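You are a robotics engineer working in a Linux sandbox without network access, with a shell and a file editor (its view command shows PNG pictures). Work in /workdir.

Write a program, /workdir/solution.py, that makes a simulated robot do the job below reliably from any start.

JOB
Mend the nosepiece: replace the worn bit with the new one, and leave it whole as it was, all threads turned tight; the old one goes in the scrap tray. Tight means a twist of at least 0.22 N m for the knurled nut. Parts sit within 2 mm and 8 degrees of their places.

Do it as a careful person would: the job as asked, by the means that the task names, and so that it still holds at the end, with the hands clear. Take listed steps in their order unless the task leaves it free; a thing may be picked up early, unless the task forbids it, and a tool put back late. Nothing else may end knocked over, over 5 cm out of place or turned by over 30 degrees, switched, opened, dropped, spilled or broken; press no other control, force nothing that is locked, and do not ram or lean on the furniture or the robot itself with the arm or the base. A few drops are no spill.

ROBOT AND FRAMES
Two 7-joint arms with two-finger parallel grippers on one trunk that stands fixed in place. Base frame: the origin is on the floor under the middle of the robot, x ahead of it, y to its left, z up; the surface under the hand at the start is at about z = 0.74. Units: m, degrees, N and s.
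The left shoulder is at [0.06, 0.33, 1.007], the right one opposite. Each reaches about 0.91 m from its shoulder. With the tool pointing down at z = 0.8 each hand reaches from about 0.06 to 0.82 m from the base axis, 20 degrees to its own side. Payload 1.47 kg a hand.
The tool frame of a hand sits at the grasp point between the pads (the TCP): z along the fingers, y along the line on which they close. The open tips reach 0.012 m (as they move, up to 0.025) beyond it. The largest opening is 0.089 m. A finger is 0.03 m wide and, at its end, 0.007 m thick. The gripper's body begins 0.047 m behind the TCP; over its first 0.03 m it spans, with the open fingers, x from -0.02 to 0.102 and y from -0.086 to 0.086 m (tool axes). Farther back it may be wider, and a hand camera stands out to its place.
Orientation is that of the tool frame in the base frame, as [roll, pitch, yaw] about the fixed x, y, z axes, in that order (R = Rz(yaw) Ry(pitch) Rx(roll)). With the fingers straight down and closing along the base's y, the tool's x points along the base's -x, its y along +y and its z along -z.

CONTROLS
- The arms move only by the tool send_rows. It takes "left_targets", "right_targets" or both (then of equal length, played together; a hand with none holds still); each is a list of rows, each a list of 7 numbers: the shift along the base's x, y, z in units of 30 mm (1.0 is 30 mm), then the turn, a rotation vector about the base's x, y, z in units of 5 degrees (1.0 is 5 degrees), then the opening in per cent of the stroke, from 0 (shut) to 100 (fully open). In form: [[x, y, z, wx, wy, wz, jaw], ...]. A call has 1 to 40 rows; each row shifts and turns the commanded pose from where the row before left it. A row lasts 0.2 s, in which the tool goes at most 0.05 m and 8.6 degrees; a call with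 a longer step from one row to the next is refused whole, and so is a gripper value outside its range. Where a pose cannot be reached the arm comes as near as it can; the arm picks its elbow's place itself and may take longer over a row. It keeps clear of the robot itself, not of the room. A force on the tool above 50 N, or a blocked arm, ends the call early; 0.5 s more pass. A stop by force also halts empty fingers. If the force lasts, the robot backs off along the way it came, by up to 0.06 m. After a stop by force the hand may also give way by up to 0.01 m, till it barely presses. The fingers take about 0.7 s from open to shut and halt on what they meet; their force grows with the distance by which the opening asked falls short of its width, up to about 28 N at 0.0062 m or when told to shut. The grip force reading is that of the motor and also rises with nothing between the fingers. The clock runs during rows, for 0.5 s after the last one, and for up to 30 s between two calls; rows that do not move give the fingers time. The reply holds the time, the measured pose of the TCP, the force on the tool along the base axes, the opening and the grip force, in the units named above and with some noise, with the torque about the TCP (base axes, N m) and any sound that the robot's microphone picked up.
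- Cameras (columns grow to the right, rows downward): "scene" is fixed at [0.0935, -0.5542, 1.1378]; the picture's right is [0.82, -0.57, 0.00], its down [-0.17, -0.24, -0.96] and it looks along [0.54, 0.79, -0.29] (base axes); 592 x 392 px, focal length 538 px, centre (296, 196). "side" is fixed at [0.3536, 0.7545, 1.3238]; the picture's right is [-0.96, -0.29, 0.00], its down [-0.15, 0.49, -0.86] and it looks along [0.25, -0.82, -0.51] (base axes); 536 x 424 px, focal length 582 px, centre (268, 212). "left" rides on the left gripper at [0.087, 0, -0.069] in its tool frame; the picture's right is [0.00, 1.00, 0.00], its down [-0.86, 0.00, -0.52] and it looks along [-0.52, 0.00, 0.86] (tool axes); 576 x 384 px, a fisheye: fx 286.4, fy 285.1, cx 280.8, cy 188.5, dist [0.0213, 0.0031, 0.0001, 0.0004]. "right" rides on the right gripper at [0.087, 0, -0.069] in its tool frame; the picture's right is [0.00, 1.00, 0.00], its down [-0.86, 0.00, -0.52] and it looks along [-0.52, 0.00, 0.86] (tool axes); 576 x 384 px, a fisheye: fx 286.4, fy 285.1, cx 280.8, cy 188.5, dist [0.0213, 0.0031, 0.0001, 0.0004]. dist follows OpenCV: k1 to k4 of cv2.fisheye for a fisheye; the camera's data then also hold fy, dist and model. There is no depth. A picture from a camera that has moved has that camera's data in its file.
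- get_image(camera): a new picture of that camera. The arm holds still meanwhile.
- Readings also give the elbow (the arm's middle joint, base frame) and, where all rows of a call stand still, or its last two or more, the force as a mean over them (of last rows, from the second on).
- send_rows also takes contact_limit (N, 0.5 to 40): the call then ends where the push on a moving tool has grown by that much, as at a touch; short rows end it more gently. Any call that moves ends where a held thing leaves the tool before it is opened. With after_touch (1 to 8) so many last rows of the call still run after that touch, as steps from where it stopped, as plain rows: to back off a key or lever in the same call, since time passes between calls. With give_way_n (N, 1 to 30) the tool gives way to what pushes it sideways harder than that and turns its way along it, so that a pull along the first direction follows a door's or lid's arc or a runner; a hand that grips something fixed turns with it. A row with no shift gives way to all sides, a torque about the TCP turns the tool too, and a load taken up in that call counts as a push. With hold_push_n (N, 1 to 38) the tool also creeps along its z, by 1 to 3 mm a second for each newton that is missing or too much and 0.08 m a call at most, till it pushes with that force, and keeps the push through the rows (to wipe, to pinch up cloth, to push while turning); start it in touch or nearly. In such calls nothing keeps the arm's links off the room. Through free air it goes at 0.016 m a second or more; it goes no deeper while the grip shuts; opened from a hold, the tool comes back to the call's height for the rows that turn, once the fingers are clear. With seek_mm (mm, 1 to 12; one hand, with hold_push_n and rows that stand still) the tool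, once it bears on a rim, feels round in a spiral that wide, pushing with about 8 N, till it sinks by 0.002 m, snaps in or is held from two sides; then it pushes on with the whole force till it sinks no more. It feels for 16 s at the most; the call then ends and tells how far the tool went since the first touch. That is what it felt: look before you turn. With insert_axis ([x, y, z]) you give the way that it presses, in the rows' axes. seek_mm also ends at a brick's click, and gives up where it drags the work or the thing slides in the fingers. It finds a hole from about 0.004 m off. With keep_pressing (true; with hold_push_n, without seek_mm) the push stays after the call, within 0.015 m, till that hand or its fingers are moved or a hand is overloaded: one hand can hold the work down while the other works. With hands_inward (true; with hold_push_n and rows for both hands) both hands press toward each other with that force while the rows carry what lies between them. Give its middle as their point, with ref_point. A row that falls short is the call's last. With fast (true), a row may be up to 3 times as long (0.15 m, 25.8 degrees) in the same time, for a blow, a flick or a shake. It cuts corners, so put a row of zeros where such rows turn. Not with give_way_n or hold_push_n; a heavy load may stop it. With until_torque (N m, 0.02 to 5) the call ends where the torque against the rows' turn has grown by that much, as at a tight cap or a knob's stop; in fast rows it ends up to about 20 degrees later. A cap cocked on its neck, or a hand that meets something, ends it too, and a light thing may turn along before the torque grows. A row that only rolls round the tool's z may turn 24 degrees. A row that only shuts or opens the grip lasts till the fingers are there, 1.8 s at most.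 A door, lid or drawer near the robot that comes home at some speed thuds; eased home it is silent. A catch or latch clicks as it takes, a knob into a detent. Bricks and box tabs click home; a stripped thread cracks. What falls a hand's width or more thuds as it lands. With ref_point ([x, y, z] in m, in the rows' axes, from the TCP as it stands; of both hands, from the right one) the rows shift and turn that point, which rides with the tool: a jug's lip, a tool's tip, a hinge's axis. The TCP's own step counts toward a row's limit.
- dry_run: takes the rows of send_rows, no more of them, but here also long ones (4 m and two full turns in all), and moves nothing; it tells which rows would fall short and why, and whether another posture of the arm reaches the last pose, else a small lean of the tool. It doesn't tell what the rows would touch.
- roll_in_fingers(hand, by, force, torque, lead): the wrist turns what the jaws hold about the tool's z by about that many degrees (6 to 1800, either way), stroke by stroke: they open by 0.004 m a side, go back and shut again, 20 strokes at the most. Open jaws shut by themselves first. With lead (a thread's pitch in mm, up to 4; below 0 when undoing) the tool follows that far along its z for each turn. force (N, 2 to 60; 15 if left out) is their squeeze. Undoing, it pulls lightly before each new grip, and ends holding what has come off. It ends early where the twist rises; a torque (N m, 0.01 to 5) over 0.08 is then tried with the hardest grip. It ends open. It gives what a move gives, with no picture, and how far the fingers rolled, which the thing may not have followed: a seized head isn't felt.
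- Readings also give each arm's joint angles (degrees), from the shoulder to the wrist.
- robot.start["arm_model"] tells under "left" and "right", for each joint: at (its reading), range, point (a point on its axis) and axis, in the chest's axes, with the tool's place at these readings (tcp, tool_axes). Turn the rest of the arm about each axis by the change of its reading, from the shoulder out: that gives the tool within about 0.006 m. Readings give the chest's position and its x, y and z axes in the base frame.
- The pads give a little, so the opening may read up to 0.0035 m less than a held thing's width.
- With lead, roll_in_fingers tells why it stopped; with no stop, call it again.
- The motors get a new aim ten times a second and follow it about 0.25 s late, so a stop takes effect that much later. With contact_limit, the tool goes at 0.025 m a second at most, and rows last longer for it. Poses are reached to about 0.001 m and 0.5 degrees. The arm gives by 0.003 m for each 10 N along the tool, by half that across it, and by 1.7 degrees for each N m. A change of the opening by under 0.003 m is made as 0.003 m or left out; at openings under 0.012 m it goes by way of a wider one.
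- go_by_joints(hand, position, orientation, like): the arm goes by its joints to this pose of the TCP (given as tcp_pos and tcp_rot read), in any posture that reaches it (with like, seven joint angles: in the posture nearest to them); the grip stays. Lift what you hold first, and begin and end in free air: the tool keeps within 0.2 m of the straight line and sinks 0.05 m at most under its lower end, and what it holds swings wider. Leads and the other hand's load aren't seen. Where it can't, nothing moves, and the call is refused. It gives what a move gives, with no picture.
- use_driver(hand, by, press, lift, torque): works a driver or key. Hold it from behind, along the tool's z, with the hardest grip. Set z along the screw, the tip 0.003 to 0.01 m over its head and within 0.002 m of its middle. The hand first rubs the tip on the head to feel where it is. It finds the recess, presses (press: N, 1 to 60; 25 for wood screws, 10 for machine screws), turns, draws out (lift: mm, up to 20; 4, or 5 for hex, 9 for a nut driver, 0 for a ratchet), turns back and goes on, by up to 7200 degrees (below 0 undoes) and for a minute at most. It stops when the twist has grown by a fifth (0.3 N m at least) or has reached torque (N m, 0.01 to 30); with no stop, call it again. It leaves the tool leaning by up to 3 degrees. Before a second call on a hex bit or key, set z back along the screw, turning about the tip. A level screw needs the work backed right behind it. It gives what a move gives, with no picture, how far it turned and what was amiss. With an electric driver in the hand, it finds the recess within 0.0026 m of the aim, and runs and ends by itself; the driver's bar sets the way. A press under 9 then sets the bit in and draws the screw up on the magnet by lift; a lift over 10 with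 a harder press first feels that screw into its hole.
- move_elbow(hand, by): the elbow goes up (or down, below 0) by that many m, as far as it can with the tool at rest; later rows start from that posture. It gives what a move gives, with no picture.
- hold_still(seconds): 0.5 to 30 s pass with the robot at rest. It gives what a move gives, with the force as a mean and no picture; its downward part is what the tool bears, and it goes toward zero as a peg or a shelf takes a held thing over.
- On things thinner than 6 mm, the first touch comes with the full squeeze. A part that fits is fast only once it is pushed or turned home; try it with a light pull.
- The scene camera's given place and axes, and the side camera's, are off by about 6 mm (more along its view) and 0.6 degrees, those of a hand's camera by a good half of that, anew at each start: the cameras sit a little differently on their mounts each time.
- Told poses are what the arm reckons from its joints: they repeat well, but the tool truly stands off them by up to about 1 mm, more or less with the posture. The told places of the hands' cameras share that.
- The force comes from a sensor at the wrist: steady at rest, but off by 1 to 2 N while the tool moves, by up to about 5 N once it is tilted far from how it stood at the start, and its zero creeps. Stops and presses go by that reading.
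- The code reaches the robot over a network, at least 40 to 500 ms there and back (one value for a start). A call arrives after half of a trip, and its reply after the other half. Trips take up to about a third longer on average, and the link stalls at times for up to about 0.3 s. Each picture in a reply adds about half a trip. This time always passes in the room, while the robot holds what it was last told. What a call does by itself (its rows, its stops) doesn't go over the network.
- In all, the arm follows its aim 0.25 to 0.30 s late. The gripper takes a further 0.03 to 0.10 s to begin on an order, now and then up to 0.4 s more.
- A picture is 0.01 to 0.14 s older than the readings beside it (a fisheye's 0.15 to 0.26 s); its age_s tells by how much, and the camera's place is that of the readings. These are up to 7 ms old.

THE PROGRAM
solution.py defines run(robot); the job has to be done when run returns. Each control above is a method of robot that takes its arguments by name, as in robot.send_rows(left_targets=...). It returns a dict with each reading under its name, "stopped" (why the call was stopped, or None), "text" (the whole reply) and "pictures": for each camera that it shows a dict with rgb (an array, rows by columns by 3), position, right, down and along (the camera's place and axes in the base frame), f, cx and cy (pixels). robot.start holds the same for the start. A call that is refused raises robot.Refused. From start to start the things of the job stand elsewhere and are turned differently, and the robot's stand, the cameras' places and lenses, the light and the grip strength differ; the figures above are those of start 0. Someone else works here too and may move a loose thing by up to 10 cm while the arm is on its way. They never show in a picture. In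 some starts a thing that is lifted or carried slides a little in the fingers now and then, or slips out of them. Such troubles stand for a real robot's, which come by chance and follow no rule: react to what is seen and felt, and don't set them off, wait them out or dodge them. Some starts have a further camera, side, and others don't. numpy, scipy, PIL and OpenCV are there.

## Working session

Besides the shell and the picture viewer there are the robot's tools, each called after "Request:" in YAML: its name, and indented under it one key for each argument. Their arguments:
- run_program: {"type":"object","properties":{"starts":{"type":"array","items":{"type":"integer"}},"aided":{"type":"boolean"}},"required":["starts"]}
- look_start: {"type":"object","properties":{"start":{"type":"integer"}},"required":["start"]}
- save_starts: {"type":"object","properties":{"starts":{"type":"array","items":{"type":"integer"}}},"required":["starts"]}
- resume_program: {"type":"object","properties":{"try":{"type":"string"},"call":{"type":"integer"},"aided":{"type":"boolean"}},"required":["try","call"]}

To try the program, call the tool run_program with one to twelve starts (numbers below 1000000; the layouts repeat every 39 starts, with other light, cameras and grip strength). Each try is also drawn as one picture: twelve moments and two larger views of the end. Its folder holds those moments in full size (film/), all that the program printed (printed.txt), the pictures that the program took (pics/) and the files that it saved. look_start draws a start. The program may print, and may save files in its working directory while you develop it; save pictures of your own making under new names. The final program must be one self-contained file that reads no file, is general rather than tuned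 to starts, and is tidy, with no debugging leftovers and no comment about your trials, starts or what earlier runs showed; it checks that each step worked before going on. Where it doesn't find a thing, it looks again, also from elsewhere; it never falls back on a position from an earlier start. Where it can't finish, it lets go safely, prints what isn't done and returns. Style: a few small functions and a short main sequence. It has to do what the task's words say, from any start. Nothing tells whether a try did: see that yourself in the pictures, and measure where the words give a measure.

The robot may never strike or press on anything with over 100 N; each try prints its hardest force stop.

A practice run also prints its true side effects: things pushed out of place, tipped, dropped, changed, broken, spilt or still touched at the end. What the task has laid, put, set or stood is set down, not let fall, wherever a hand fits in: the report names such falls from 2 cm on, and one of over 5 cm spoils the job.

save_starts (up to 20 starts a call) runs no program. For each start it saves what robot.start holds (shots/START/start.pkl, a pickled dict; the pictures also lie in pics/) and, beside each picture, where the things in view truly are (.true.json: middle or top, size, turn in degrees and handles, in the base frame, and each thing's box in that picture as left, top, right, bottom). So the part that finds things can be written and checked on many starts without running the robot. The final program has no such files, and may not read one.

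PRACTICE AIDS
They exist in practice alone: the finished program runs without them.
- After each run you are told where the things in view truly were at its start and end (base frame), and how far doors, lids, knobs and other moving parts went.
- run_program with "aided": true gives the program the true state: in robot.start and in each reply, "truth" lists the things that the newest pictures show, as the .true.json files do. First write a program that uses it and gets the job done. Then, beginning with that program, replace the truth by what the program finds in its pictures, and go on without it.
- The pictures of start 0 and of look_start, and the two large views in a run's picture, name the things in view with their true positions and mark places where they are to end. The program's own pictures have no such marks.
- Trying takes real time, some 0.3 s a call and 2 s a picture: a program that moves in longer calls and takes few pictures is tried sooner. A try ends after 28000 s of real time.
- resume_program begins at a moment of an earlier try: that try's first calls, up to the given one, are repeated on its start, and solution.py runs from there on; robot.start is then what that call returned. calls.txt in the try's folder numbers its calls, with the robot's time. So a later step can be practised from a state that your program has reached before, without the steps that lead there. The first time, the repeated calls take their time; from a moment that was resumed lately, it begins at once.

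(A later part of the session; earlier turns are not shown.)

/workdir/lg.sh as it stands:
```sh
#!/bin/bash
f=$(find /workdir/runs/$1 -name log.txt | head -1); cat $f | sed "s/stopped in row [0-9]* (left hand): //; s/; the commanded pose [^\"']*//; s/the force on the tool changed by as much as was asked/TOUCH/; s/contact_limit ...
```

```bash
cd /workdir && cat p3_hand.py && cat dev.py
```

```text
# ---------------------------------------------------------------- moving

def attitude(yaw=0.0, lean=0.0, direction=0.0):
    """Fingers down, turned by yaw (0: camera toward the robot), then pointing by lean toward direction."""
    return np.array([yaw, *toward(direction) * lean])


def rotation(att):
    return (Rotation.from_rotvec([att[2], -att[1], 0], degrees=True)
            * Rotation.from_euler('yz', [180, att[0]], degrees=True))


def lean_needed(xy):
    """The lean away from the left shoulder that brings a place within reach, and its direction."""
    return np.clip((distance(xy, SHOULDER) - 0.69) * 290, 0, 50), bearing(np.subtract(xy[:2], SHOULDER))


def reaching(xy, yaw=0.0):
    return attitude(wrapped(yaw, 130), *lean_needed(xy))


class Hand:
    """One arm, moved in straight lines. It keeps track of the commanded pose and of what it holds."""

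    def __init__(self, robot, side):
        self.robot, self.side, self.reading = robot, side, robot.start
        self.jaw, self.load = STROKE, None
        self.take_pose(0)

    @property
    def pos(self):
        return np.array(self.reading[self.side + '_tcp_pos'])

    @property
    def rot(self):
        return Rotation.from_euler('xyz', self.reading[self.side + '_tcp_rot'], degrees=True)

    @property
    def opening(self):
        return self.reading[self.side + '_opening']

    def take_pose(self, near_yaw):
        """Takes the measured pose for the commanded one, as it is after a stop."""
        fingers = self.rot.apply(UP)
        leaning = attitude(0, np.degrees(np.arccos(np.clip(-fingers[2], -1, 1))), bearing(fingers))
        yaw = -(rotation(leaning).inv() * self.rot).as_rotvec(degrees=True)[2]
        self.aim, self.att = self.pos, leaning + [wrapped(yaw, near_yaw), 0, 0]

    def send(self, rows, **limits):
        jaw = float(np.clip(self.jaw / STROKE * 100, 0, 100))
        rows = [[*map(float, row), jaw] for row in rows]
        self.reading = self.robot.send_rows(**{self.side + '_targets': rows}, **limits)
        return self.reading['stopped']

    def check_load(self, stop):
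        if self.load and ('left the tool' in (stop or '') or self.opening < 0.002):
            part, self.load = self.load, None
            raise Slipped(f'the {part.name} slipped out of the fingers')

    def move(self, to=None, att=None, step=0.03, turn=8.0, **limits):
        """Goes to a pose, by step and turn a row. Returns whether one of the limits ended the move."""
        to = self.aim if to is None else np.array(to, float)
        att = self.att if att is None else att
        for _ in range(12):
            shift, swing = to - self.aim, att - self.att
            rolls_only = np.linalg.norm(shift) < 0.004 and np.linalg.norm(swing[1:]) < 1
            angle = abs(swing[0]) + np.linalg.norm(swing[1:])
            count = int(max(np.linalg.norm(shift) / step, angle / (turn if rolls_only else min(turn, 8)))) + 1
            sent = min(count, 40)
            way = [rotation(self.att + swing * i / count) for i in range(sent + 1)]
            stop = self.send([[*shift / count / 0.03, *(b * a.inv()).as_rotvec(degrees=True) / 5]
                              for a, b in zip(way, way[1:])], **limits)
            self.aim, self.att = self.aim + shift * sent / count, self.att + swing * sent / count
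            astray = (np.linalg.norm(self.pos - self.aim) > 0.006
                      or (self.rot * way[-1].inv()).magnitude() > np.radians(4))
            if stop or astray:
                self.take_pose(self.att[0] - swing[0] * sent / count / 2)
            self.check_load(stop)
            if 'left the tool' in (stop or ''):
                continue
            if stop and limits:
                return True
            if stop or astray:
                raise Trouble(stop or 'the arm does not reach its pose')
            if sent == count:
                if np.linalg.norm(self.reading[self.side + '_ft_force']) < 2:
                    self.aim = to + 0.3 * (self.pos - to)
                return False
        raise Trouble('the arm does not reach its pose')

    def to_height(self, z, **options):
        return self.move([*self.aim[:2], z], **options)

    def grip(self, opening=0.0):
        self.jaw = opening
        self.send([[0] * 6])

    def let_go(self):
        self.load = None
        self.grip(self.opening + 0.016)

    def seek(self, push, width_mm):
        """Presses down and feels round for a hole. Returns whether the load is then held from the sides."""
        stop = self.send([[0] * 6] * 5, hold_push_n=push, seek_mm=width_mm, insert_axis=[0, 0, -1])
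        self.take_pose(self.att[0])
        self.check_load(stop)
        return stop is not None



# ================= development only =================
import pickle as _pickle, builtins as _b, functools as _ft, time as _time, random as _random
np.set_printoptions(suppress=True, precision=4, linewidth=250)
_log = open('log.txt', 'w'); _S = dict(truth={}, t=0, n=0, finds=[], job=None, depth=0)
def _p(*a): _b.print(*a, file=_log, flush=True)
def print(*a): _b.print(*a); _p('SAY', *a)
_NAMES = ('jaw head', 'knurled nut', 'guide tube', 'return spring', 'worn bit', 'new bit', 'scrap tray')
def _tr(name):
    t = _S['truth'].get(name)
    return t and f"{name} {t['centre']} y{t['yaw']} t{t['tilt']} @{t['at']}"
class _Robot:
    def __init__(s, r): s.r = r; s.start = r.start; s.Refused = r.Refused; s.note(r.start)
    def note(s, r):
        for t in r.get('truth', []):
            if 'centre' in t and t['name'] in _NAMES: _S['truth'][t['name']] = {**t, 'at': r.get('time_s', _S['t'])}
    def get_image(s, **k):
        r = s.r.get_image(**k); _S['n'] += 1; s.note(r); return r
    def show(s, tag, r):
        _S['n'] += 1; _S['t'] = r['time_s']
        ex = [l[:160] for l in r['text'].split('\n') if l and not l.startswith(('left', 'right', 'chest', 'time_s', 'truth'))]
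        j = _S['job']; att = ''
        if j: 
            h = Hand.__new__(Hand); h.side = 'left'; h.reading = r; h.take_pose(130); att = np.round(h.att, 1)
        _p('  ' * _S['depth'], f"#{_S['n']} {r['time_s']}", tag, r['left_tcp_pos'], att, 'F', r['left_ft_force'], 'Tz', r['left_torque'][2], 'op', r['left_opening'], r['left_gripper_force'], ex or '')
    def send_rows(s, **k):
        rows = k.get('left_targets'); j = _S['job']
        if rows and j and j.hand.load and INJECT: k = _inject(j, k)
        r = s.r.send_rows(**k)
        s.show(f"{len(rows or [])}r " + ' '.join(f'{a}={b}' for a, b in k.items() if 'targets' not in a and a != 'insert_axis'), r); return r
    def go_by_joints(s, **k):
        r = s.r.go_by_joints(**k); s.show('joints', r); _p(r['left_joint angles']); return r
INJECT = {}
def _inject(job, k):
    """Opens the fingers part way through a free move, to practise the recovery."""
    rows = k['left_targets']; name = job.hand.load.name; d = np.array(rows)[:, :3].sum(0) * 0.03
    if len(k) == 1 and INJECT.get(name, 0) > 0 and np.linalg.norm(d[:2]) > 0.05 and _rng.random() < _S['rate']:
        INJECT[name] -= 1; i = _rng.randrange(1, len(rows))
        _p('INJECT', name, i, len(rows)); w = min(100, (job.hand.opening + 0.012) / STROKE * 100)
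        k = dict(left_targets=[r if n < i else r[:6] + [w] for n, r in enumerate(rows[:i + 2])] + [[0] * 7] * 3)
    return k
def _wrap(name):
    f = globals()[name]
    @_ft.wraps(f)
    def g(job, *a, **k):
        _p('  ' * _S['depth'], '>', name, *[getattr(x, 'name', None) or getattr(getattr(x, 'part', None), 'name', None) or (x if not callable(x) else '') for x in a]); _S['depth'] += 1
        try: r = f(job, *a, **k)
        except Exception as e: _p('  ' * _S['depth'], '! ', name, repr(e)); raise
        finally: _S['depth'] -= 1
        if name == 'survey': _p('SURVEY', job.nose, job.turn, job.bench, job.mount, job.feed_heading, job.bench_colour, _tr('guide tube'))
        elif name in ('feel_top', 'feed_heading', 'find_tray', 'free_spot', 'close_on', 'spring_stayed'): _p('  ' * _S['depth'], '<', name, r, _tr('scrap tray') if name == 'find_tray' else _tr('jaw head') if name == 'feed_heading' else _tr('return spring') if name == 'spring_stayed' else '')
        elif name == 'tighten': job.look(); _p('TIGHT', _tr('knurled nut'))
        return r
    globals()[name] = g
for _n in 'survey feed_heading find find_tray free_spot feel_top close_on set_down bring_into_the_open tip_over fetch fetch_new_bit unscrew tighten spring_stayed draw_tube insert take_off put_on scrap_worn_bit withdraw'.split(): _wrap(_n)
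_locate = locate
def locate(views, part, xy, half, bench, ruled_out):
    t0 = _time.time(); p = _locate(views, part, xy, half, bench, ruled_out); t = _S['truth'].get(part.name); j = _S['job']
    e = p and t and np.round((p.place([0.008 * (part is JAW_HEAD), 0, part.length / 2]) - t['centre']) * 1000, 1)
    _p('LOCATE', part.name, half, p and f'm {p.match:.2f} {p.values[:3]} {np.round(p.values[3:])}', 'err', e, _tr(part.name), f'{_time.time() - t0:.1f}s')
    _S['finds'].append(dict(part=part.name, pics=[v.picture for v in views], xy=np.array(xy), half=half, truth=dict(_S['truth']), t=_S['t'], mount=j.mount, bench=bench, colour=j.bench_colour, nose=j.nose, turn=j.turn))
    return p
_run, _Job = run, Job
class Job(_Job):
    def __init__(s, robot): _Job.__init__(s, robot); _S['job'] = s
def run(robot):
    global _rng
    _rng = _random.Random(str(robot.start['left_tcp_pos']) + str(robot.start['pictures']['left']['rgb'].sum()))
    if 'SETUP' in globals(): SETUP()
    try: _run(_Robot(robot))
    finally: _pickle.dump(_S['finds'], open('finds.pkl', 'wb'))
```

```bash
cd /workdir && cat p4_job.py
```

```text
# ---------------------------------------------------------------- the workplace

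class Job:
    """The working hand and what it has learnt of the workplace."""

    def __init__(self, robot):
        self.robot, self.hand = robot, Hand(robot, 'left')
        self.bench, self.bench_colour, self.mount = 0.74, None, np.zeros(6)
        self.nose = self.turn = self.feed_heading = self.posture = self.tray = None
        self.places = {}    # where each loose part was last seen or let go
        self.tops = {}      # height of each part's top in the whole nosepiece

    def look(self):
        self.hand.send([[0] * 6])
        picture = self.robot.get_image(camera='left')['pictures']['left']
        return View(picture, self.mount, self.bench_colour)

    def rise(self):
        if self.hand.aim[2] < self.bench + TRAVEL - 0.005:
            self.hand.to_height(self.bench + TRAVEL, step=0.01 if self.hand.load else 0.02)

    def travel(self, xy, att=None, opening=None):
        """Rises, then goes over a place."""
        self.rise()
        if opening is not None:
            self.hand.jaw = opening
        self.hand.move([*xy[:2], self.bench + TRAVEL], att, step=0.02 if self.hand.load else 0.03, turn=23)

    def look_round(self, xy):
        """Three views of a place, from all sides."""
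        views = []
        for yaw in (0, 120, 240) if self.hand.att[0] < 120 else (240, 120, 0):
            self.travel(xy, reaching(xy, yaw), STROKE)
            views.append(self.look())
        return views

    def lookouts(self, first):
        """Places from which to search: the given one, then others round the nose, the nearest first."""
        others = [self.nose + offset for offset in product((0.03, -0.12, -0.27), (-0.25, -0.1, 0.05, 0.2, 0.35))]
        others = [xy for xy in others if 0.35 < distance(xy, SHOULDER) < 0.8]
        return [first] + sorted(others, key=lambda xy: distance(xy, first))

    def on_plate(self, point, margin=0.0):
        return np.all(abs(turned(point[:2] - self.nose, -self.turn)) < BOLTS[0] + 0.01 + margin)


def survey(job):
    """Finds the nosepiece, calibrates the camera on its plate and feels how high it stands."""
    hand = job.hand
    Hand(job.robot, 'right').move([0.3, -0.45, 1.1])
    for xy in np.array([[0.52, 0.1], [0.58, 0.25], [0.56, -0.05], [0.42, 0.1]]):
        hand.move([*xy, job.bench + 0.28], attitude())
        job.posture = hand.reading
        view = job.look()
        job.bench_colour = np.median(view.rgb[10:150, 100:-100].reshape(-1, 3), 0)
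        score, xy, turn = spot_fixture(view, xy + [0.1, 0], 0.3, job.bench + PLATE, range(-45, 46, 3))
        if score < 0.6 or distance(xy, SHOULDER) > 0.71:
            continue
        views = job.look_round(xy)
        if fit := calibrate(views, xy, turn, job.bench + PLATE):
            job.mount, job.nose, job.turn = fit
            break
    else:
        raise Trouble('the nosepiece was not found')
    top = feel_top(job, JAW_HEAD, depth=0.03)
    if top is None:
        raise Trouble('the jaw head was not felt on the nosepiece')
    job.bench = top - JAW_HEAD.seat - JAW_HEAD.length
    job.mount, job.nose, job.turn = calibrate(views, job.nose, job.turn, job.bench + PLATE) or fit
    job.feed_heading = feed_heading(job, top)


def feed_heading(job, top):
    """Which way the feed tube of the jaw head on the nose points."""
    views = job.look_round(job.nose)
    middle = [*job.nose, top - JAW_HEAD.length + JAW_HEAD.middle]
    poses = [refined(views, Pose(JAW_HEAD, np.r_[middle, heading, 0, 0]), [0, 0, 0, 12, 0, 0], 5)
             for heading in range(0, 360, 30)]
    return wrapped(max(poses, key=lambda pose: pose.match).heading, 130)


def find(job, part):
    """Looks for a loose part where it was last, then farther afield, and measures it from above."""
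    def ruled_out(point):
        return (distance(point, job.nose) < 0.025 or distance(point, SHOULDER) > 0.87
                or part is TUBE and job.on_plate(point))

    for xy in job.lookouts(job.places[part]):
        views = job.look_round(xy)
        pose = locate(views, part, xy, 0.04, job.bench, ruled_out)
        if not convincing(pose):
            pose = locate(views, part, xy, 0.15, job.bench, ruled_out)
            if pose and pose.match > 0.25:
                xy, views = pose.middle[:2], job.look_round(pose.middle[:2])
                pose = locate(views, part, xy, 0.04, job.bench, ruled_out)
        if convincing(pose):
            job.places[part] = pose.middle[:2]
            return pose, views
    raise Trouble(f'the {part.name} was not found')


def convincing(pose):
    return pose is not None and pose.match > (0.3 if pose.part.profile is BIT_PROFILE else 0.45)


def find_tray(job):
    for xy in job.lookouts(job.nose + [-0.1, -0.17] if job.tray is None else job.tray[0]):
        for _ in range(2):
            job.travel(xy, reaching(xy, 30), None if job.hand.load else STROKE)
            tray = spot_tray(job.look(), xy, job.bench)
            if tray is None:
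                break
            xy = tray[0]
            if abs(np.sort(tray[1]) - [0.1, 0.13]).max() < 0.012:
                job.tray = tray
                return xy
    raise Trouble('the scrap tray was not found')


def free_spot(job, wish, before=0.045, beside=(0.045, 0.045)):
    """The place nearest to a wish where the bench is bare: so far before and behind, to the right and left."""
    cells = np.round(np.array([before, *beside]) / 0.005).astype(int)
    for xy in job.lookouts(wish):
        job.travel(xy)
        points = grid(xy, 0.35, 0.005, job.bench)
        bare = np.uint8(hull([job.look()], 'bench', points) > 0.5)
        room = cv2.erode(bare, np.ones((2 * cells[0] + 1, cells[1] + cells[2] + 1)), anchor=(cells[1], cells[0]))
        spots = [p for p in points[room > 0][:, :2] if p[0] < job.nose[0] - 0.1 and not awkward(job, p)]
        if spots:
            return min(spots, key=lambda p: distance(p, wish))
    raise Trouble('there is no room on the bench')


def awkward(job, point):
    """Whether the hand cannot come straight down on a place with any turn."""
    return distance(point, job.nose) < 0.12 or distance(point, SHOULDER) > 0.7


def feel_top(job, part, depth=0.008):
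    """The height of the part's top on the nose, felt with the fingertips; None if it is not there."""
    hand = job.hand
    job.travel(job.nose, attitude(), part.feeler)
    hand.grip(part.feeler)
    lowest = job.bench + part.seat + part.length - depth
    if not hand.move([*job.nose, lowest + FINGER], step=0.003, contact_limit=2.5):
        return None
    top = hand.pos[2] - FINGER
    hand.move([*job.nose, hand.pos[2] + 0.004])
    return top


# ---------------------------------------------------------------- handling loose parts

def close_on(job, part, point, att, width, touch_down=False):
    """Comes down with open fingers and grips. Returns whether something of that width is held.

    With touch_down the fingertips feel for what the part lies on and grip just over it.
    Without a width, whatever the fingers catch will do.
    """
    hand = job.hand
    if distance(point, hand.aim) > 0.003 or np.linalg.norm(att - hand.att) > 3:
        job.travel(point, att, (width or 0.05) + 0.016)
    hand.grip((width or 0.05) + 0.016)
    if distance(point, job.nose) > 0.12:
        hand.move([*point[:2], max(point[2] + 0.06, job.bench + 0.12)], att)
    touched = hand.move(point - UP * 0.012 * touch_down, att, step=0.004, contact_limit=3)
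    if touched and hand.pos[2] > point[2] + 0.006:
        return False
    if touch_down:
        hand.to_height(hand.pos[2] + 0.0008 + finger_reach(width or 0.01) - finger_reach(hand.opening))
    hand.grip()
    if abs(hand.opening - width) < 0.003 if width else hand.opening > 0.002:
        hand.load = part
        return True
    hand.let_go()
    return False


def finger_reach(opening):
    return np.interp(opening, [0.025, 0.036, 0.05, 0.065, STROKE], [0.0254, 0.0246, 0.023, 0.02, 0.0123])


def lift(job):
    job.hand.to_height(job.hand.aim[2] + 0.025, step=0.004)
    job.rise()


def set_down(job, xy):
    """Lowers the load over a place till it rests, and lets go."""
    hand = job.hand
    job.travel(xy)
    hand.to_height(job.bench + hand.load.length + FINGER + 0.02, step=0.02)
    if not hand.to_height(job.bench + 0.01, step=0.003, contact_limit=2.5):
        raise Trouble('the bench was not felt')
    job.places[hand.load] = hand.pos[:2]
    hand.let_go()
    job.rise()


def park(job):
    row = {JAW_HEAD: 0.21, TUBE: 0.14, NUT: 0.07, SPRING: 0.0}
    wish = job.nose + ([-0.13, row[job.hand.load]] if job.hand.load in row else [-0.22, 0.05])
    set_down(job, free_spot(job, wish))


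def bring_into_the_open(job, pose):
    """Takes a part, however it stands or lies, from beside the nose or from far off to the free bench."""
    point, direction = pose.middle.copy(), bearing(pose.middle[:2] - job.nose)
    lean, outward = lean_needed(point)
    if lean > 3:
        att = attitude(outward + 180, lean, outward)
    else:
        att = attitude(wrapped(direction + 180, 130))
        point[:2] += toward(direction) * 0.008
    tips = rotation(att).apply(UP) * FINGER
    point[2] = support(job, pose) + 0.015 * np.sin(np.radians(lean)) + 0.012 * pose.upright * (pose.part is TUBE)
    if close_on(job, pose.part, point - tips + UP * 0.003 * pose.upright, att, None, touch_down=not pose.upright):
        lift(job)
        park(job)


def support(job, pose):
    """Height of what a part rests on."""
    z = pose.middle[2] - (pose.part.middle if pose.upright else pose.part.radius)
    return job.bench if z < job.bench + 0.005 else z


def pick_lying(job, pose, along, width):
    """Grips a lying part so far from its foot, with the camera toward its top end."""
    point = pose.place([0.008 * (pose.part is JAW_HEAD), 0, along])
    point[2] = support(job, pose) + FINGER
    return close_on(job, pose.part, point, attitude(wrapped(pose.heading + 180, 130)), width, touch_down=True)


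def restore_posture(job):
    home = job.posture
    job.rise()
    job.hand.reading = job.robot.go_by_joints(hand='left', position=home['left_tcp_pos'],
                                              orientation=home['left_tcp_rot'], like=home['left_joint angles'])
    job.hand.take_pose(0)


def tip_over(job):
    """Sets the load down with the fingers nearly level, so that it is turned by a right angle."""
    hand, part = job.hand, job.hand.load
    lift(job)
    job.travel(hand.aim, attitude(0 if hand.att[0] < 90 else 180))
    spot = free_spot(job, job.nose + [-0.25, -0.02], 0.085, (0.05, 0.22))
    job.travel(spot, attitude(TIP_DIRECTION + 180))
    hand.move([*spot, job.bench + 0.13], attitude(TIP_DIRECTION + 180, 80 if part is TUBE else 72, TIP_DIRECTION))
    set_down(job, hand.aim)
    restore_posture(job)


def pick_standing(job, pose):
    part = pose.part
    point = np.r_[pose.middle[:2], support(job, pose) + part.hold]
    return close_on(job, part, point, reaching(point, pose.heading), part.width)


def fetch(job, part):
    """Finds a part and grips it upright; one that has fallen is first stood up again."""
    for _ in range(2 * TRIES):
        pose, views = find(job, part)
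        if awkward(job, pose.middle):
            bring_into_the_open(job, pose)
        elif not pose.upright:
            if part is NUT:     # a nut that has been tipped from upside down has its top this way
                pose.values[3] = TIP_DIRECTION + wrapped(2 * (pose.heading - TIP_DIRECTION), 0) / 2
            if pick_lying(job, pose, 0.033 if part is TUBE else 0.017, 0.038 if part is JAW_HEAD else part.width):
                tip_over(job)
        elif pick_standing(job, pose):
            if not (part is NUT and upside_down(views, pose)):
                return lift(job)
            tip_over(job)
    raise Trouble(f'the {part.name} could not be picked up')


def fetch_new_bit(job):
    """Grips the new bit. Returns the attitude that holds it upright, and its foot in the tool's axes."""
    hand = job.hand
    for _ in range(TRIES):
        pose, _ = find(job, NEW_BIT)
        if pose.upright:
            lean, outward = lean_needed(pose.middle)
            lean, foot = max(lean, 30), np.r_[pose.middle[:2], job.bench + 0.008]
            att = attitude(outward + 180, lean, outward)
            held = close_on(job, NEW_BIT, foot + UP * 0.042 - rotation(att).apply(UP) * 0.012, att, NEW_BIT.width)
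            outward = lean_needed(job.nose)[1]
        elif awkward(job, pose.middle):
            bring_into_the_open(job, pose)
            continue
        else:
            held = pick_lying(job, pose, 0.045, NEW_BIT.width)
            lean, outward, foot = 90, -75, np.r_[pose.place([0, 0, 0])[:2], support(job, pose) + 0.004]
        if held:
            foot = hand.rot.inv().apply(foot - hand.pos) * [1, 0, 1]
            lift(job)
            if abs(hand.opening - NEW_BIT.width) < 0.0012:
                return attitude(outward + 180, lean, outward), foot
            park(job)
    raise Trouble('the new bit could not be picked up')


# ---------------------------------------------------------------- work on the nose

def grip_on_nose(job, part, top):
    yaw = feed_heading(job, top) if part is JAW_HEAD else 0
    return close_on(job, part, np.r_[job.nose, top - part.length + part.hold], attitude(yaw), part.width)


def unscrew(job):
    """Turns the gripped nut in half turns till a light pull takes it off its thread."""
    hand, z = job.hand, job.hand.aim[2]
    for _ in range(14):
        hand.move([*job.nose, z + 0.001], attitude(180), turn=15)
        if not hand.to_height(z + 0.011, step=0.002, contact_limit=5):
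            return
        hand.load, z = None, min(z + 0.0006, job.bench + NUT.seat + NUT.hold)
        hand.grip(NUT.width + 0.01)
        hand.move([*job.nose, z], attitude(0), turn=23)
        hand.grip()
        hand.load = NUT
    raise Trouble('the nut does not come off')


def tighten(job):
    """Runs the loose nut down its thread, then turns it slowly to well over the twist asked."""
    hand, z = job.hand, job.bench + NUT.seat + NUT.hold

    def stroke(start, end, torque, turn):
        hand.grip(NUT.width + 0.01)
        hand.move([*job.nose, z], attitude(start), turn=23)
        hand.grip()
        return hand.move([*job.nose, z - 0.001], attitude(end), turn=turn, until_torque=torque)

    for _ in range(14):
        if stroke(180, 0, 0.1, 10):
            break
        z = max(z - 0.00075, job.tops[NUT] - NUT.length + NUT.hold)
    tight = any(stroke(90, 20, 0.32, 2) for _ in range(3))
    hand.let_go()
    top = feel_top(job, NUT)
    if not tight or top is None or abs(top - job.tops[NUT]) > 0.0015:
        raise Trouble('the nut did not come tight on its seat')


def spring_stayed(job):
    view = job.look()
    side = (view.eye[:2] - job.nose) / distance(view.eye, job.nose) * SPRING.radius
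    points = np.array([[[*job.nose + side, job.bench + SPRING.seat + s] for s in np.linspace(0.012, 0.02, 9)]])
    return view.sample(view.map_of('blue'), points).mean() > 0.3


def draw_tube(job):
    """Twists the gripped tube up off the spring, which otherwise tends to come along inside it."""
    hand, z = job.hand, job.hand.aim[2]
    for _ in range(TRIES):
        hand.move([*job.nose, z + 0.028], attitude(180), step=0.0012)
        hand.move([*job.nose, z + 0.045], attitude(0))
        if spring_stayed(job):
            return
        insert(job, np.r_[job.nose, z])
    raise Trouble('the spring does not stay behind when the guide tube is drawn')


def insert(job, goal):
    """Lowers the load till the TCP is at the goal, feeling round for the hole where it bears on a rim."""
    hand = job.hand
    push = {JAW_HEAD: 20, SPRING: 3}.get(hand.load, 6)
    xy = goal[:2]
    for width_mm in (2.5, 2.5, 4, 6):
        hand.move([*xy, goal[2] - 0.002], step=0.003, contact_limit=3)
        bears_at = hand.pos[2]
        if bears_at < goal[2] + 0.0015 and hand.load is not JAW_HEAD:
            return
        held = hand.seek(push, width_mm)
        if hand.pos[2] < goal[2] + 0.0015 or held and hand.pos[2] > bears_at - 0.002:
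            return
        xy = hand.pos[:2]


def persisting(job, part, attempt):
    """Repeats an attempt till it returns True; after a slip, the part is sought under the hand."""
    for _ in range(TRIES):
        try:
            if attempt():
                return
        except Slipped as slip:
            print(f'{slip}; picking it up again')
            job.places[part] = job.hand.pos[:2]
            job.hand.grip(part.width + 0.016)
            if np.linalg.norm(job.hand.att[1:]) > 55:
                restore_posture(job)
    raise Trouble(f'the {part.name} could not be put in its place')


def take_off(job, part):
    def attempt():
        top = feel_top(job, part)
        if top is None and part not in job.tops:
            raise Trouble(f'the {part.name} is not on the nose')
        job.tops.setdefault(part, top)
        if top is None:
            fetch(job, part)
        elif not grip_on_nose(job, part, top):
            return False
        else:
            {NUT: unscrew, TUBE: draw_tube}.get(part, lift)(job)
        job.rise()
        job.travel(job.hand.aim, attitude())
        park(job)
        return True

    persisting(job, part, attempt)


def put_on(job, part):
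    """Brings a part onto the nose, and feels that it sits as high as before (the nut: on its thread's start)."""
    hand, tried = job.hand, []
    seated = job.bench + NUT.seat + NUT.length if part is NUT else job.tops.get(part, job.tops[WORN_BIT])

    def attempt():
        top = feel_top(job, part) if tried else None
        tried.append(top)
        att, foot = attitude(job.feed_heading if part is JAW_HEAD else 0), UP * part.hold
        if top is not None:
            if abs(top - seated) < 0.0015 and (part is not JAW_HEAD or abs(feed_heading(job, top) - att[0]) < 4):
                return True
            if not grip_on_nose(job, part, top):
                return False
            hand.to_height(hand.aim[2] + 0.012, step=0.003)
            hand.move(att=att)
        elif part is NEW_BIT:
            att, foot = fetch_new_bit(job)
        else:
            fetch(job, part)
        goal = np.r_[job.nose, job.bench + part.seat] - rotation(att).apply(foot)
        if top is None:
            job.travel(goal, att)
        job.places[part] = job.nose
        insert(job, goal)
        hand.let_go()
        if np.linalg.norm(att[1:]) > 55:
            restore_posture(job)
        return False

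    job.places.setdefault(part, job.nose + [0.04, -0.1])
    persisting(job, part, attempt)


def in_tray(job, pose):
    middle, sides, heading = job.tray
    ends = pose.place([[0, 0, 0], [0, 0, pose.part.length]])
    return np.all(abs(turned(ends[:, :2] - middle, -heading)) < sides / 2) and ends[:, 2].max() < job.bench + 0.024


def scrap_worn_bit(job):
    """Draws the worn bit with the hand leaning one way and lays it in the tray with it leaning the other."""
    hand, laid = job.hand, []

    def attempt():
        top = None if laid else feel_top(job, WORN_BIT)
        job.tops.setdefault(WORN_BIT, top)
        if top is not None:
            att, beyond, lean = attitude(0, 45, 0), 0.016, 40
            point = np.r_[job.nose, top - 0.04] - rotation(att).apply(UP) * beyond
            if not close_on(job, WORN_BIT, point, att, WORN_BIT.width):
                return False
        else:
            pose, _ = find(job, WORN_BIT)
            find_tray(job)
            if in_tray(job, pose):
                return True
            if awkward(job, pose.middle):
                return bring_into_the_open(job, pose)
            if not pick_lying(job, pose, 0.036, WORN_BIT.width):
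                return False
            beyond, lean = 0.021, 0
        lift(job)
        tray = find_tray(job)
        att = attitude(120, max(lean, lean_needed(tray)[0]), -60)
        spot = tray - rotation(att).apply(UP)[:2] * beyond
        job.travel(spot, att)
        set_down(job, spot)
        laid.append(spot)
        return False

    job.places[WORN_BIT] = job.nose
    persisting(job, WORN_BIT, attempt)


def withdraw(job):
    """Puts down whatever is still held and takes the hand out of the way."""
    for action in (lambda: job.hand.load and park(job), lambda: job.travel([0.45, 0.25], attitude(), STROKE)):
        try:
            action()
        except (Trouble, job.robot.Refused) as trouble:
            print(f'While withdrawing: {trouble}')


def run(robot):
    job = Job(robot)
    stack = (JAW_HEAD, NUT, TUBE, SPRING)
    steps = [('find the nosepiece', survey),
             *[(f'take off the {part.name}', take_off, part) for part in stack],
             ('lay the worn bit in the scrap tray', scrap_worn_bit),
             *[(f'put on the {part.name}', put_on, part) for part in (NEW_BIT, SPRING, TUBE, NUT)],
             ('tighten the nut', tighten),
             ('put on the jaw head', put_on, JAW_HEAD)]
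    for done, (_, step, *arguments) in enumerate(steps):
        try:
            step(job, *arguments)
        except (Trouble, robot.Refused) as trouble:
            print(f'Stopped: {trouble}. Not done: ' + '; '.join(name for name, *_ in steps[done:]) + '.')
            break
    else:
        print('The nosepiece is mended and the worn bit lies in the scrap tray.')
    withdraw(job)
```

```bash
cd /workdir && ./lg.sh 025_start3 | cut -c1-210 | grep -n -E "^ *(>|!|SAY|LOCATE|<)" | head -150
```

```text
1: > survey
11:   > feel_top jaw head
16:   < feel_top 0.8924 
17:   > feed_heading 0.8924
25:   < feed_heading -1.5 jaw head [0.641, 0.055, 0.871] y-90.0 t0 @37.8
27: > take_off jaw head
28:   > feel_top jaw head
33:   < feel_top 0.8924 
34:   > feed_heading 0.8924
42:   < feed_heading -1.5 jaw head [0.641, 0.055, 0.871] y-90.0 t0 @58.3
43:   > close_on jaw head [0.6328 0.0551 0.8784] [-1.5 0. 0. ] 0.022
48:   < close_on True 
52:   > free_spot [0.5028 0.2651]
55:   < free_spot [0.5028 0.2651] 
56:   > set_down [0.5028 0.2651]
59:     ! set_down Slipped('the jaw head slipped out of the fingers')
60:SAY the jaw head slipped out of the fingers; picking it up again
62:   > feel_top jaw head
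67:   < feel_top None 
68:   > fetch jaw head
69:     > find jaw head
77:LOCATE jaw head 0.04 m 0.85 [0.5112 0.3085 0.7524] [369. 86. -68.] err [-0.6 -0.4 1.1] jaw head [0.522, 0.303, 0.749] y-79.0 t90 @105.7 0.4s
78:     > close_on jaw head [0.517 0.3019 0.7644] [189.0068 0. 0. ] 0.038
85:     < close_on True 
86:     > tip_over
89:       ! tip_over Slipped('the jaw head slipped out of the fingers')
90:     ! fetch Slipped('the jaw head slipped out of the fingers')
91:SAY the jaw head slipped out of the fingers; picking it up again
93:   > feel_top jaw head
98:   < feel_top None 
99:   > fetch jaw head
100:     > find jaw head
108:LOCATE jaw head 0.04 m 0.85 [0.5085 0.3101 0.7531] [370. 88. -68.] err [-0.3 -0.7 1.5] jaw head [0.519, 0.305, 0.749] y-78.0 t90 @150.9 0.4s
109:     > close_on jaw head [0.5143 0.3036 0.7644] [189.8542 0. 0. ] 0.038
116:     < close_on True 
117:     > tip_over
120:       ! tip_over Slipped('the jaw head slipped out of the fingers')
121:     ! fetch Slipped('the jaw head slipped out of the fingers')
122:SAY the jaw head slipped out of the fingers; picking it up again
124:   > feel_top jaw head
129:   < feel_top None 
130:   > fetch jaw head
131:     > find jaw head
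139:LOCATE jaw head 0.04 m 0.85 [0.5104 0.3257 0.7531] [362. 90. -70.] err [-0.4 0.5 1.4] jaw head [0.52, 0.318, 0.749] y-89.0 t90 @195.6 0.5s
140:     > close_on jaw head [0.5151 0.3183 0.7644] [181.6606 0. 0. ] 0.038
147:     < close_on True 
148:     > tip_over
152:       > free_spot [0.3828 0.0351] 0.085 (0.05, 0.22)
155:       < free_spot [0.3828 0.0351] 
158:       > set_down [0.3828 0.0349 0.8694]
167:     > find jaw head
174:LOCATE jaw head 0.04 m 0.66 [0.3878 0.0272 0.7539] [190. 0. 0.] err [-1.1 -0.2 1.9] jaw head [0.381, 0.026, 0.761] y102.0 t0 @256.8 0.5s
175:     > close_on jaw head [0.3878 0.0272 0.7684] [190.2207 0. -0. ] 0.022
181:     < close_on True 
185:SAY the jaw head slipped out of the fingers; picking it up again
187:   > feel_top jaw head
191:   < feel_top None 
192:   > fetch jaw head
193:     > find jaw head
201:LOCATE jaw head 0.04 None err None jaw head [0.47, 0.038, 0.749] y-98.0 t90 @300.1 0.0s
202:LOCATE jaw head 0.15 m 0.87 [0.4608 0.0319 0.7516] [351. 97. 70.] err [ 0.5 -0.1 -1.1] jaw head [0.47, 0.038, 0.749] y-98.0 t90 @300.1 0.4s
209:LOCATE jaw head 0.04 m 0.86 [0.4602 0.032 0.7531] [-7. 89. 68.] err [0.1 0.2 1.3] jaw head [0.47, 0.038, 0.749] y-98.0 t90 @310.5 0.5s
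210:     > close_on jaw head [0.4656 0.0388 0.7644] [172.6995 0. 0. ] 0.038
217:     < close_on True 
218:     > tip_over
222:       > free_spot [0.3828 0.0351] 0.085 (0.05, 0.22)
225:       < free_spot [0.3828 0.0351] 
228:       > set_down [0.3829 0.0352 0.8693]
237:     > find jaw head
244:LOCATE jaw head 0.04 m 0.68 [0.3729 0.0274 0.7546] [332. 0. 0.] err [-0. -0.3 2.6] jaw head [0.38, 0.024, 0.761] y-117.0 t0 @371.7 0.5s
245:     > close_on jaw head [0.3729 0.0274 0.7684] [-27.5218 0. -0. ] 0.022
251:     < close_on True 
255:   > free_spot [0.5028 0.2651]
258:   < free_spot [0.5028 0.2651] 
259:   > set_down [0.5028 0.2651]
265: > take_off knurled nut
266:   > feel_top knurled nut
271:   < feel_top 0.8229 
272:   > close_on knurled nut [0.6328 0.0551 0.8339] [0. 0. 0.] 0.036
276:   < close_on True 
277:   > unscrew
307:   > free_spot [0.5028 0.1251]
310:   < free_spot [0.5028 0.1251] 
311:   > set_down [0.5028 0.1251]
314:     ! set_down Slipped('the knurled nut slipped out of the fingers')
315:SAY the knurled nut slipped out of the fingers; picking it up again
317:   > feel_top knurled nut
322:   < feel_top None 
323:   > fetch knurled nut
324:     > find knurled nut
332:LOCATE knurled nut 0.04 m 0.83 [0.5043 0.1239 0.7508] [0. 0. 0.] err [-0.7 -0.1 1.8] knurled nut [0.505, 0.124, 0.749] y105.0 t0 @532.4 0.3s
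333:     > close_on knurled nut [0.5043 0.1239 0.7684] [ 0. 0. -0.] 0.036
339:     < close_on True 
343:   > free_spot [0.5028 0.1251]
346:   < free_spot [0.5028 0.1251] 
347:   > set_down [0.5028 0.1251]
353: > take_off guide tube
354:   > feel_top guide tube
359:   < feel_top 0.862 
360:   > close_on guide tube [0.6328 0.0551 0.851 ] [0. 0. 0.] 0.0187
364:   < close_on True 
365:   > draw_tube
368:     > spring_stayed
370:     < spring_stayed True return spring [0.633, 0.056, 0.82] y-88.0 t0 @595.1
373:   > free_spot [0.5028 0.1951]
376:   < free_spot [0.5028 0.1951] 
377:   > set_down [0.5028 0.1951]
383: > take_off return spring
384:   > feel_top return spring
389:   < feel_top 0.8306 
390:   > close_on return spring [0.6328 0.0551 0.8451] [0. 0. 0.] 0.012
394:   < close_on True 
398:   > free_spot [0.5028 0.0551]
401:   < free_spot [0.5028 0.0551] 
402:   > set_down [0.5028 0.0551]
408: > scrap_worn_bit
409:   > feel_top worn bit
414:   < feel_top 0.8772 
415:   > close_on worn bit [0.6214 0.0551 0.8485] [ 0. 45. 0.] 0.006
421:   < close_on True 
424:   > find_tray
427:   < find_tray [ 0.5418 -0.1449] scrap tray [0.543, -0.145, 0.754] y-90.0 t0 @683.3
429:   > set_down [ 0.5366 -0.136 ]
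435:   > find worn bit
442:LOCATE worn bit 0.04 m 0.34 [ 0.5032 -0.1615 0.7529] [92. 86. 0.] err [-37.8 -16.5 4.9] worn bit [0.541, -0.145, 0.748] y30.0 t93 @715.9 0.6s
443:   > find_tray
446:   < find_tray [ 0.5418 -0.1449] scrap tray [0.543, -0.145, 0.754] y-90.0 t0 @719.5
447: > put_on new bit
448:   > fetch_new_bit
449:     > find new bit
456:LOCATE new bit 0.04 None err None new bit [0.757, 0.037, 0.789] y-80.0 t0 @730.3 0.0s
457:LOCATE new bit 0.15 m 0.51 [0.757 0.0382 0.7869] [0. 0. 0.] err [ 0. 1.2 -2.1] new bit [0.757, 0.037, 0.789] y-80.0 t0 @730.3 0.4s
464:LOCATE new bit 0.04 m 0.44 [0.7573 0.038 0.7869] [0. 0. 0.] err [ 0.3 1. -2.1] new bit [0.757, 0.037, 0.789] y-80.0 t0 @741.1 0.3s
465:     > close_on new bit [0.7517 0.0403 0.7998] [157.275 27.6711 -11.5893] 0.006
470:     < close_on True 
474:   > insert [0.6282 0.0573 0.8473]
477:   > feel_top new bit
483:   < feel_top 0.8775 
484: > put_on return spring
485:   > fetch return spring
486:     > find return spring
494:LOCATE return spring 0.04 m 0.69 [0.5029 0.0548 0.7483] [0. 0. 0.] err [-0.1 -0.2 -2.7] return spring [0.503, 0.055, 0.751] y-88.0 t0 @802.7 0.2s
495:     > close_on return spring [0.5029 0.0548 0.7759] [ 0. 0. -0.] 0.012
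501:     < close_on True 
505:   > insert [0.6328 0.0551 0.8449]
508:   > feel_top return spring
514:   < feel_top 0.8305 
515: > put_on guide tube
516:   > fetch guide tube
517:     > find guide tube
```

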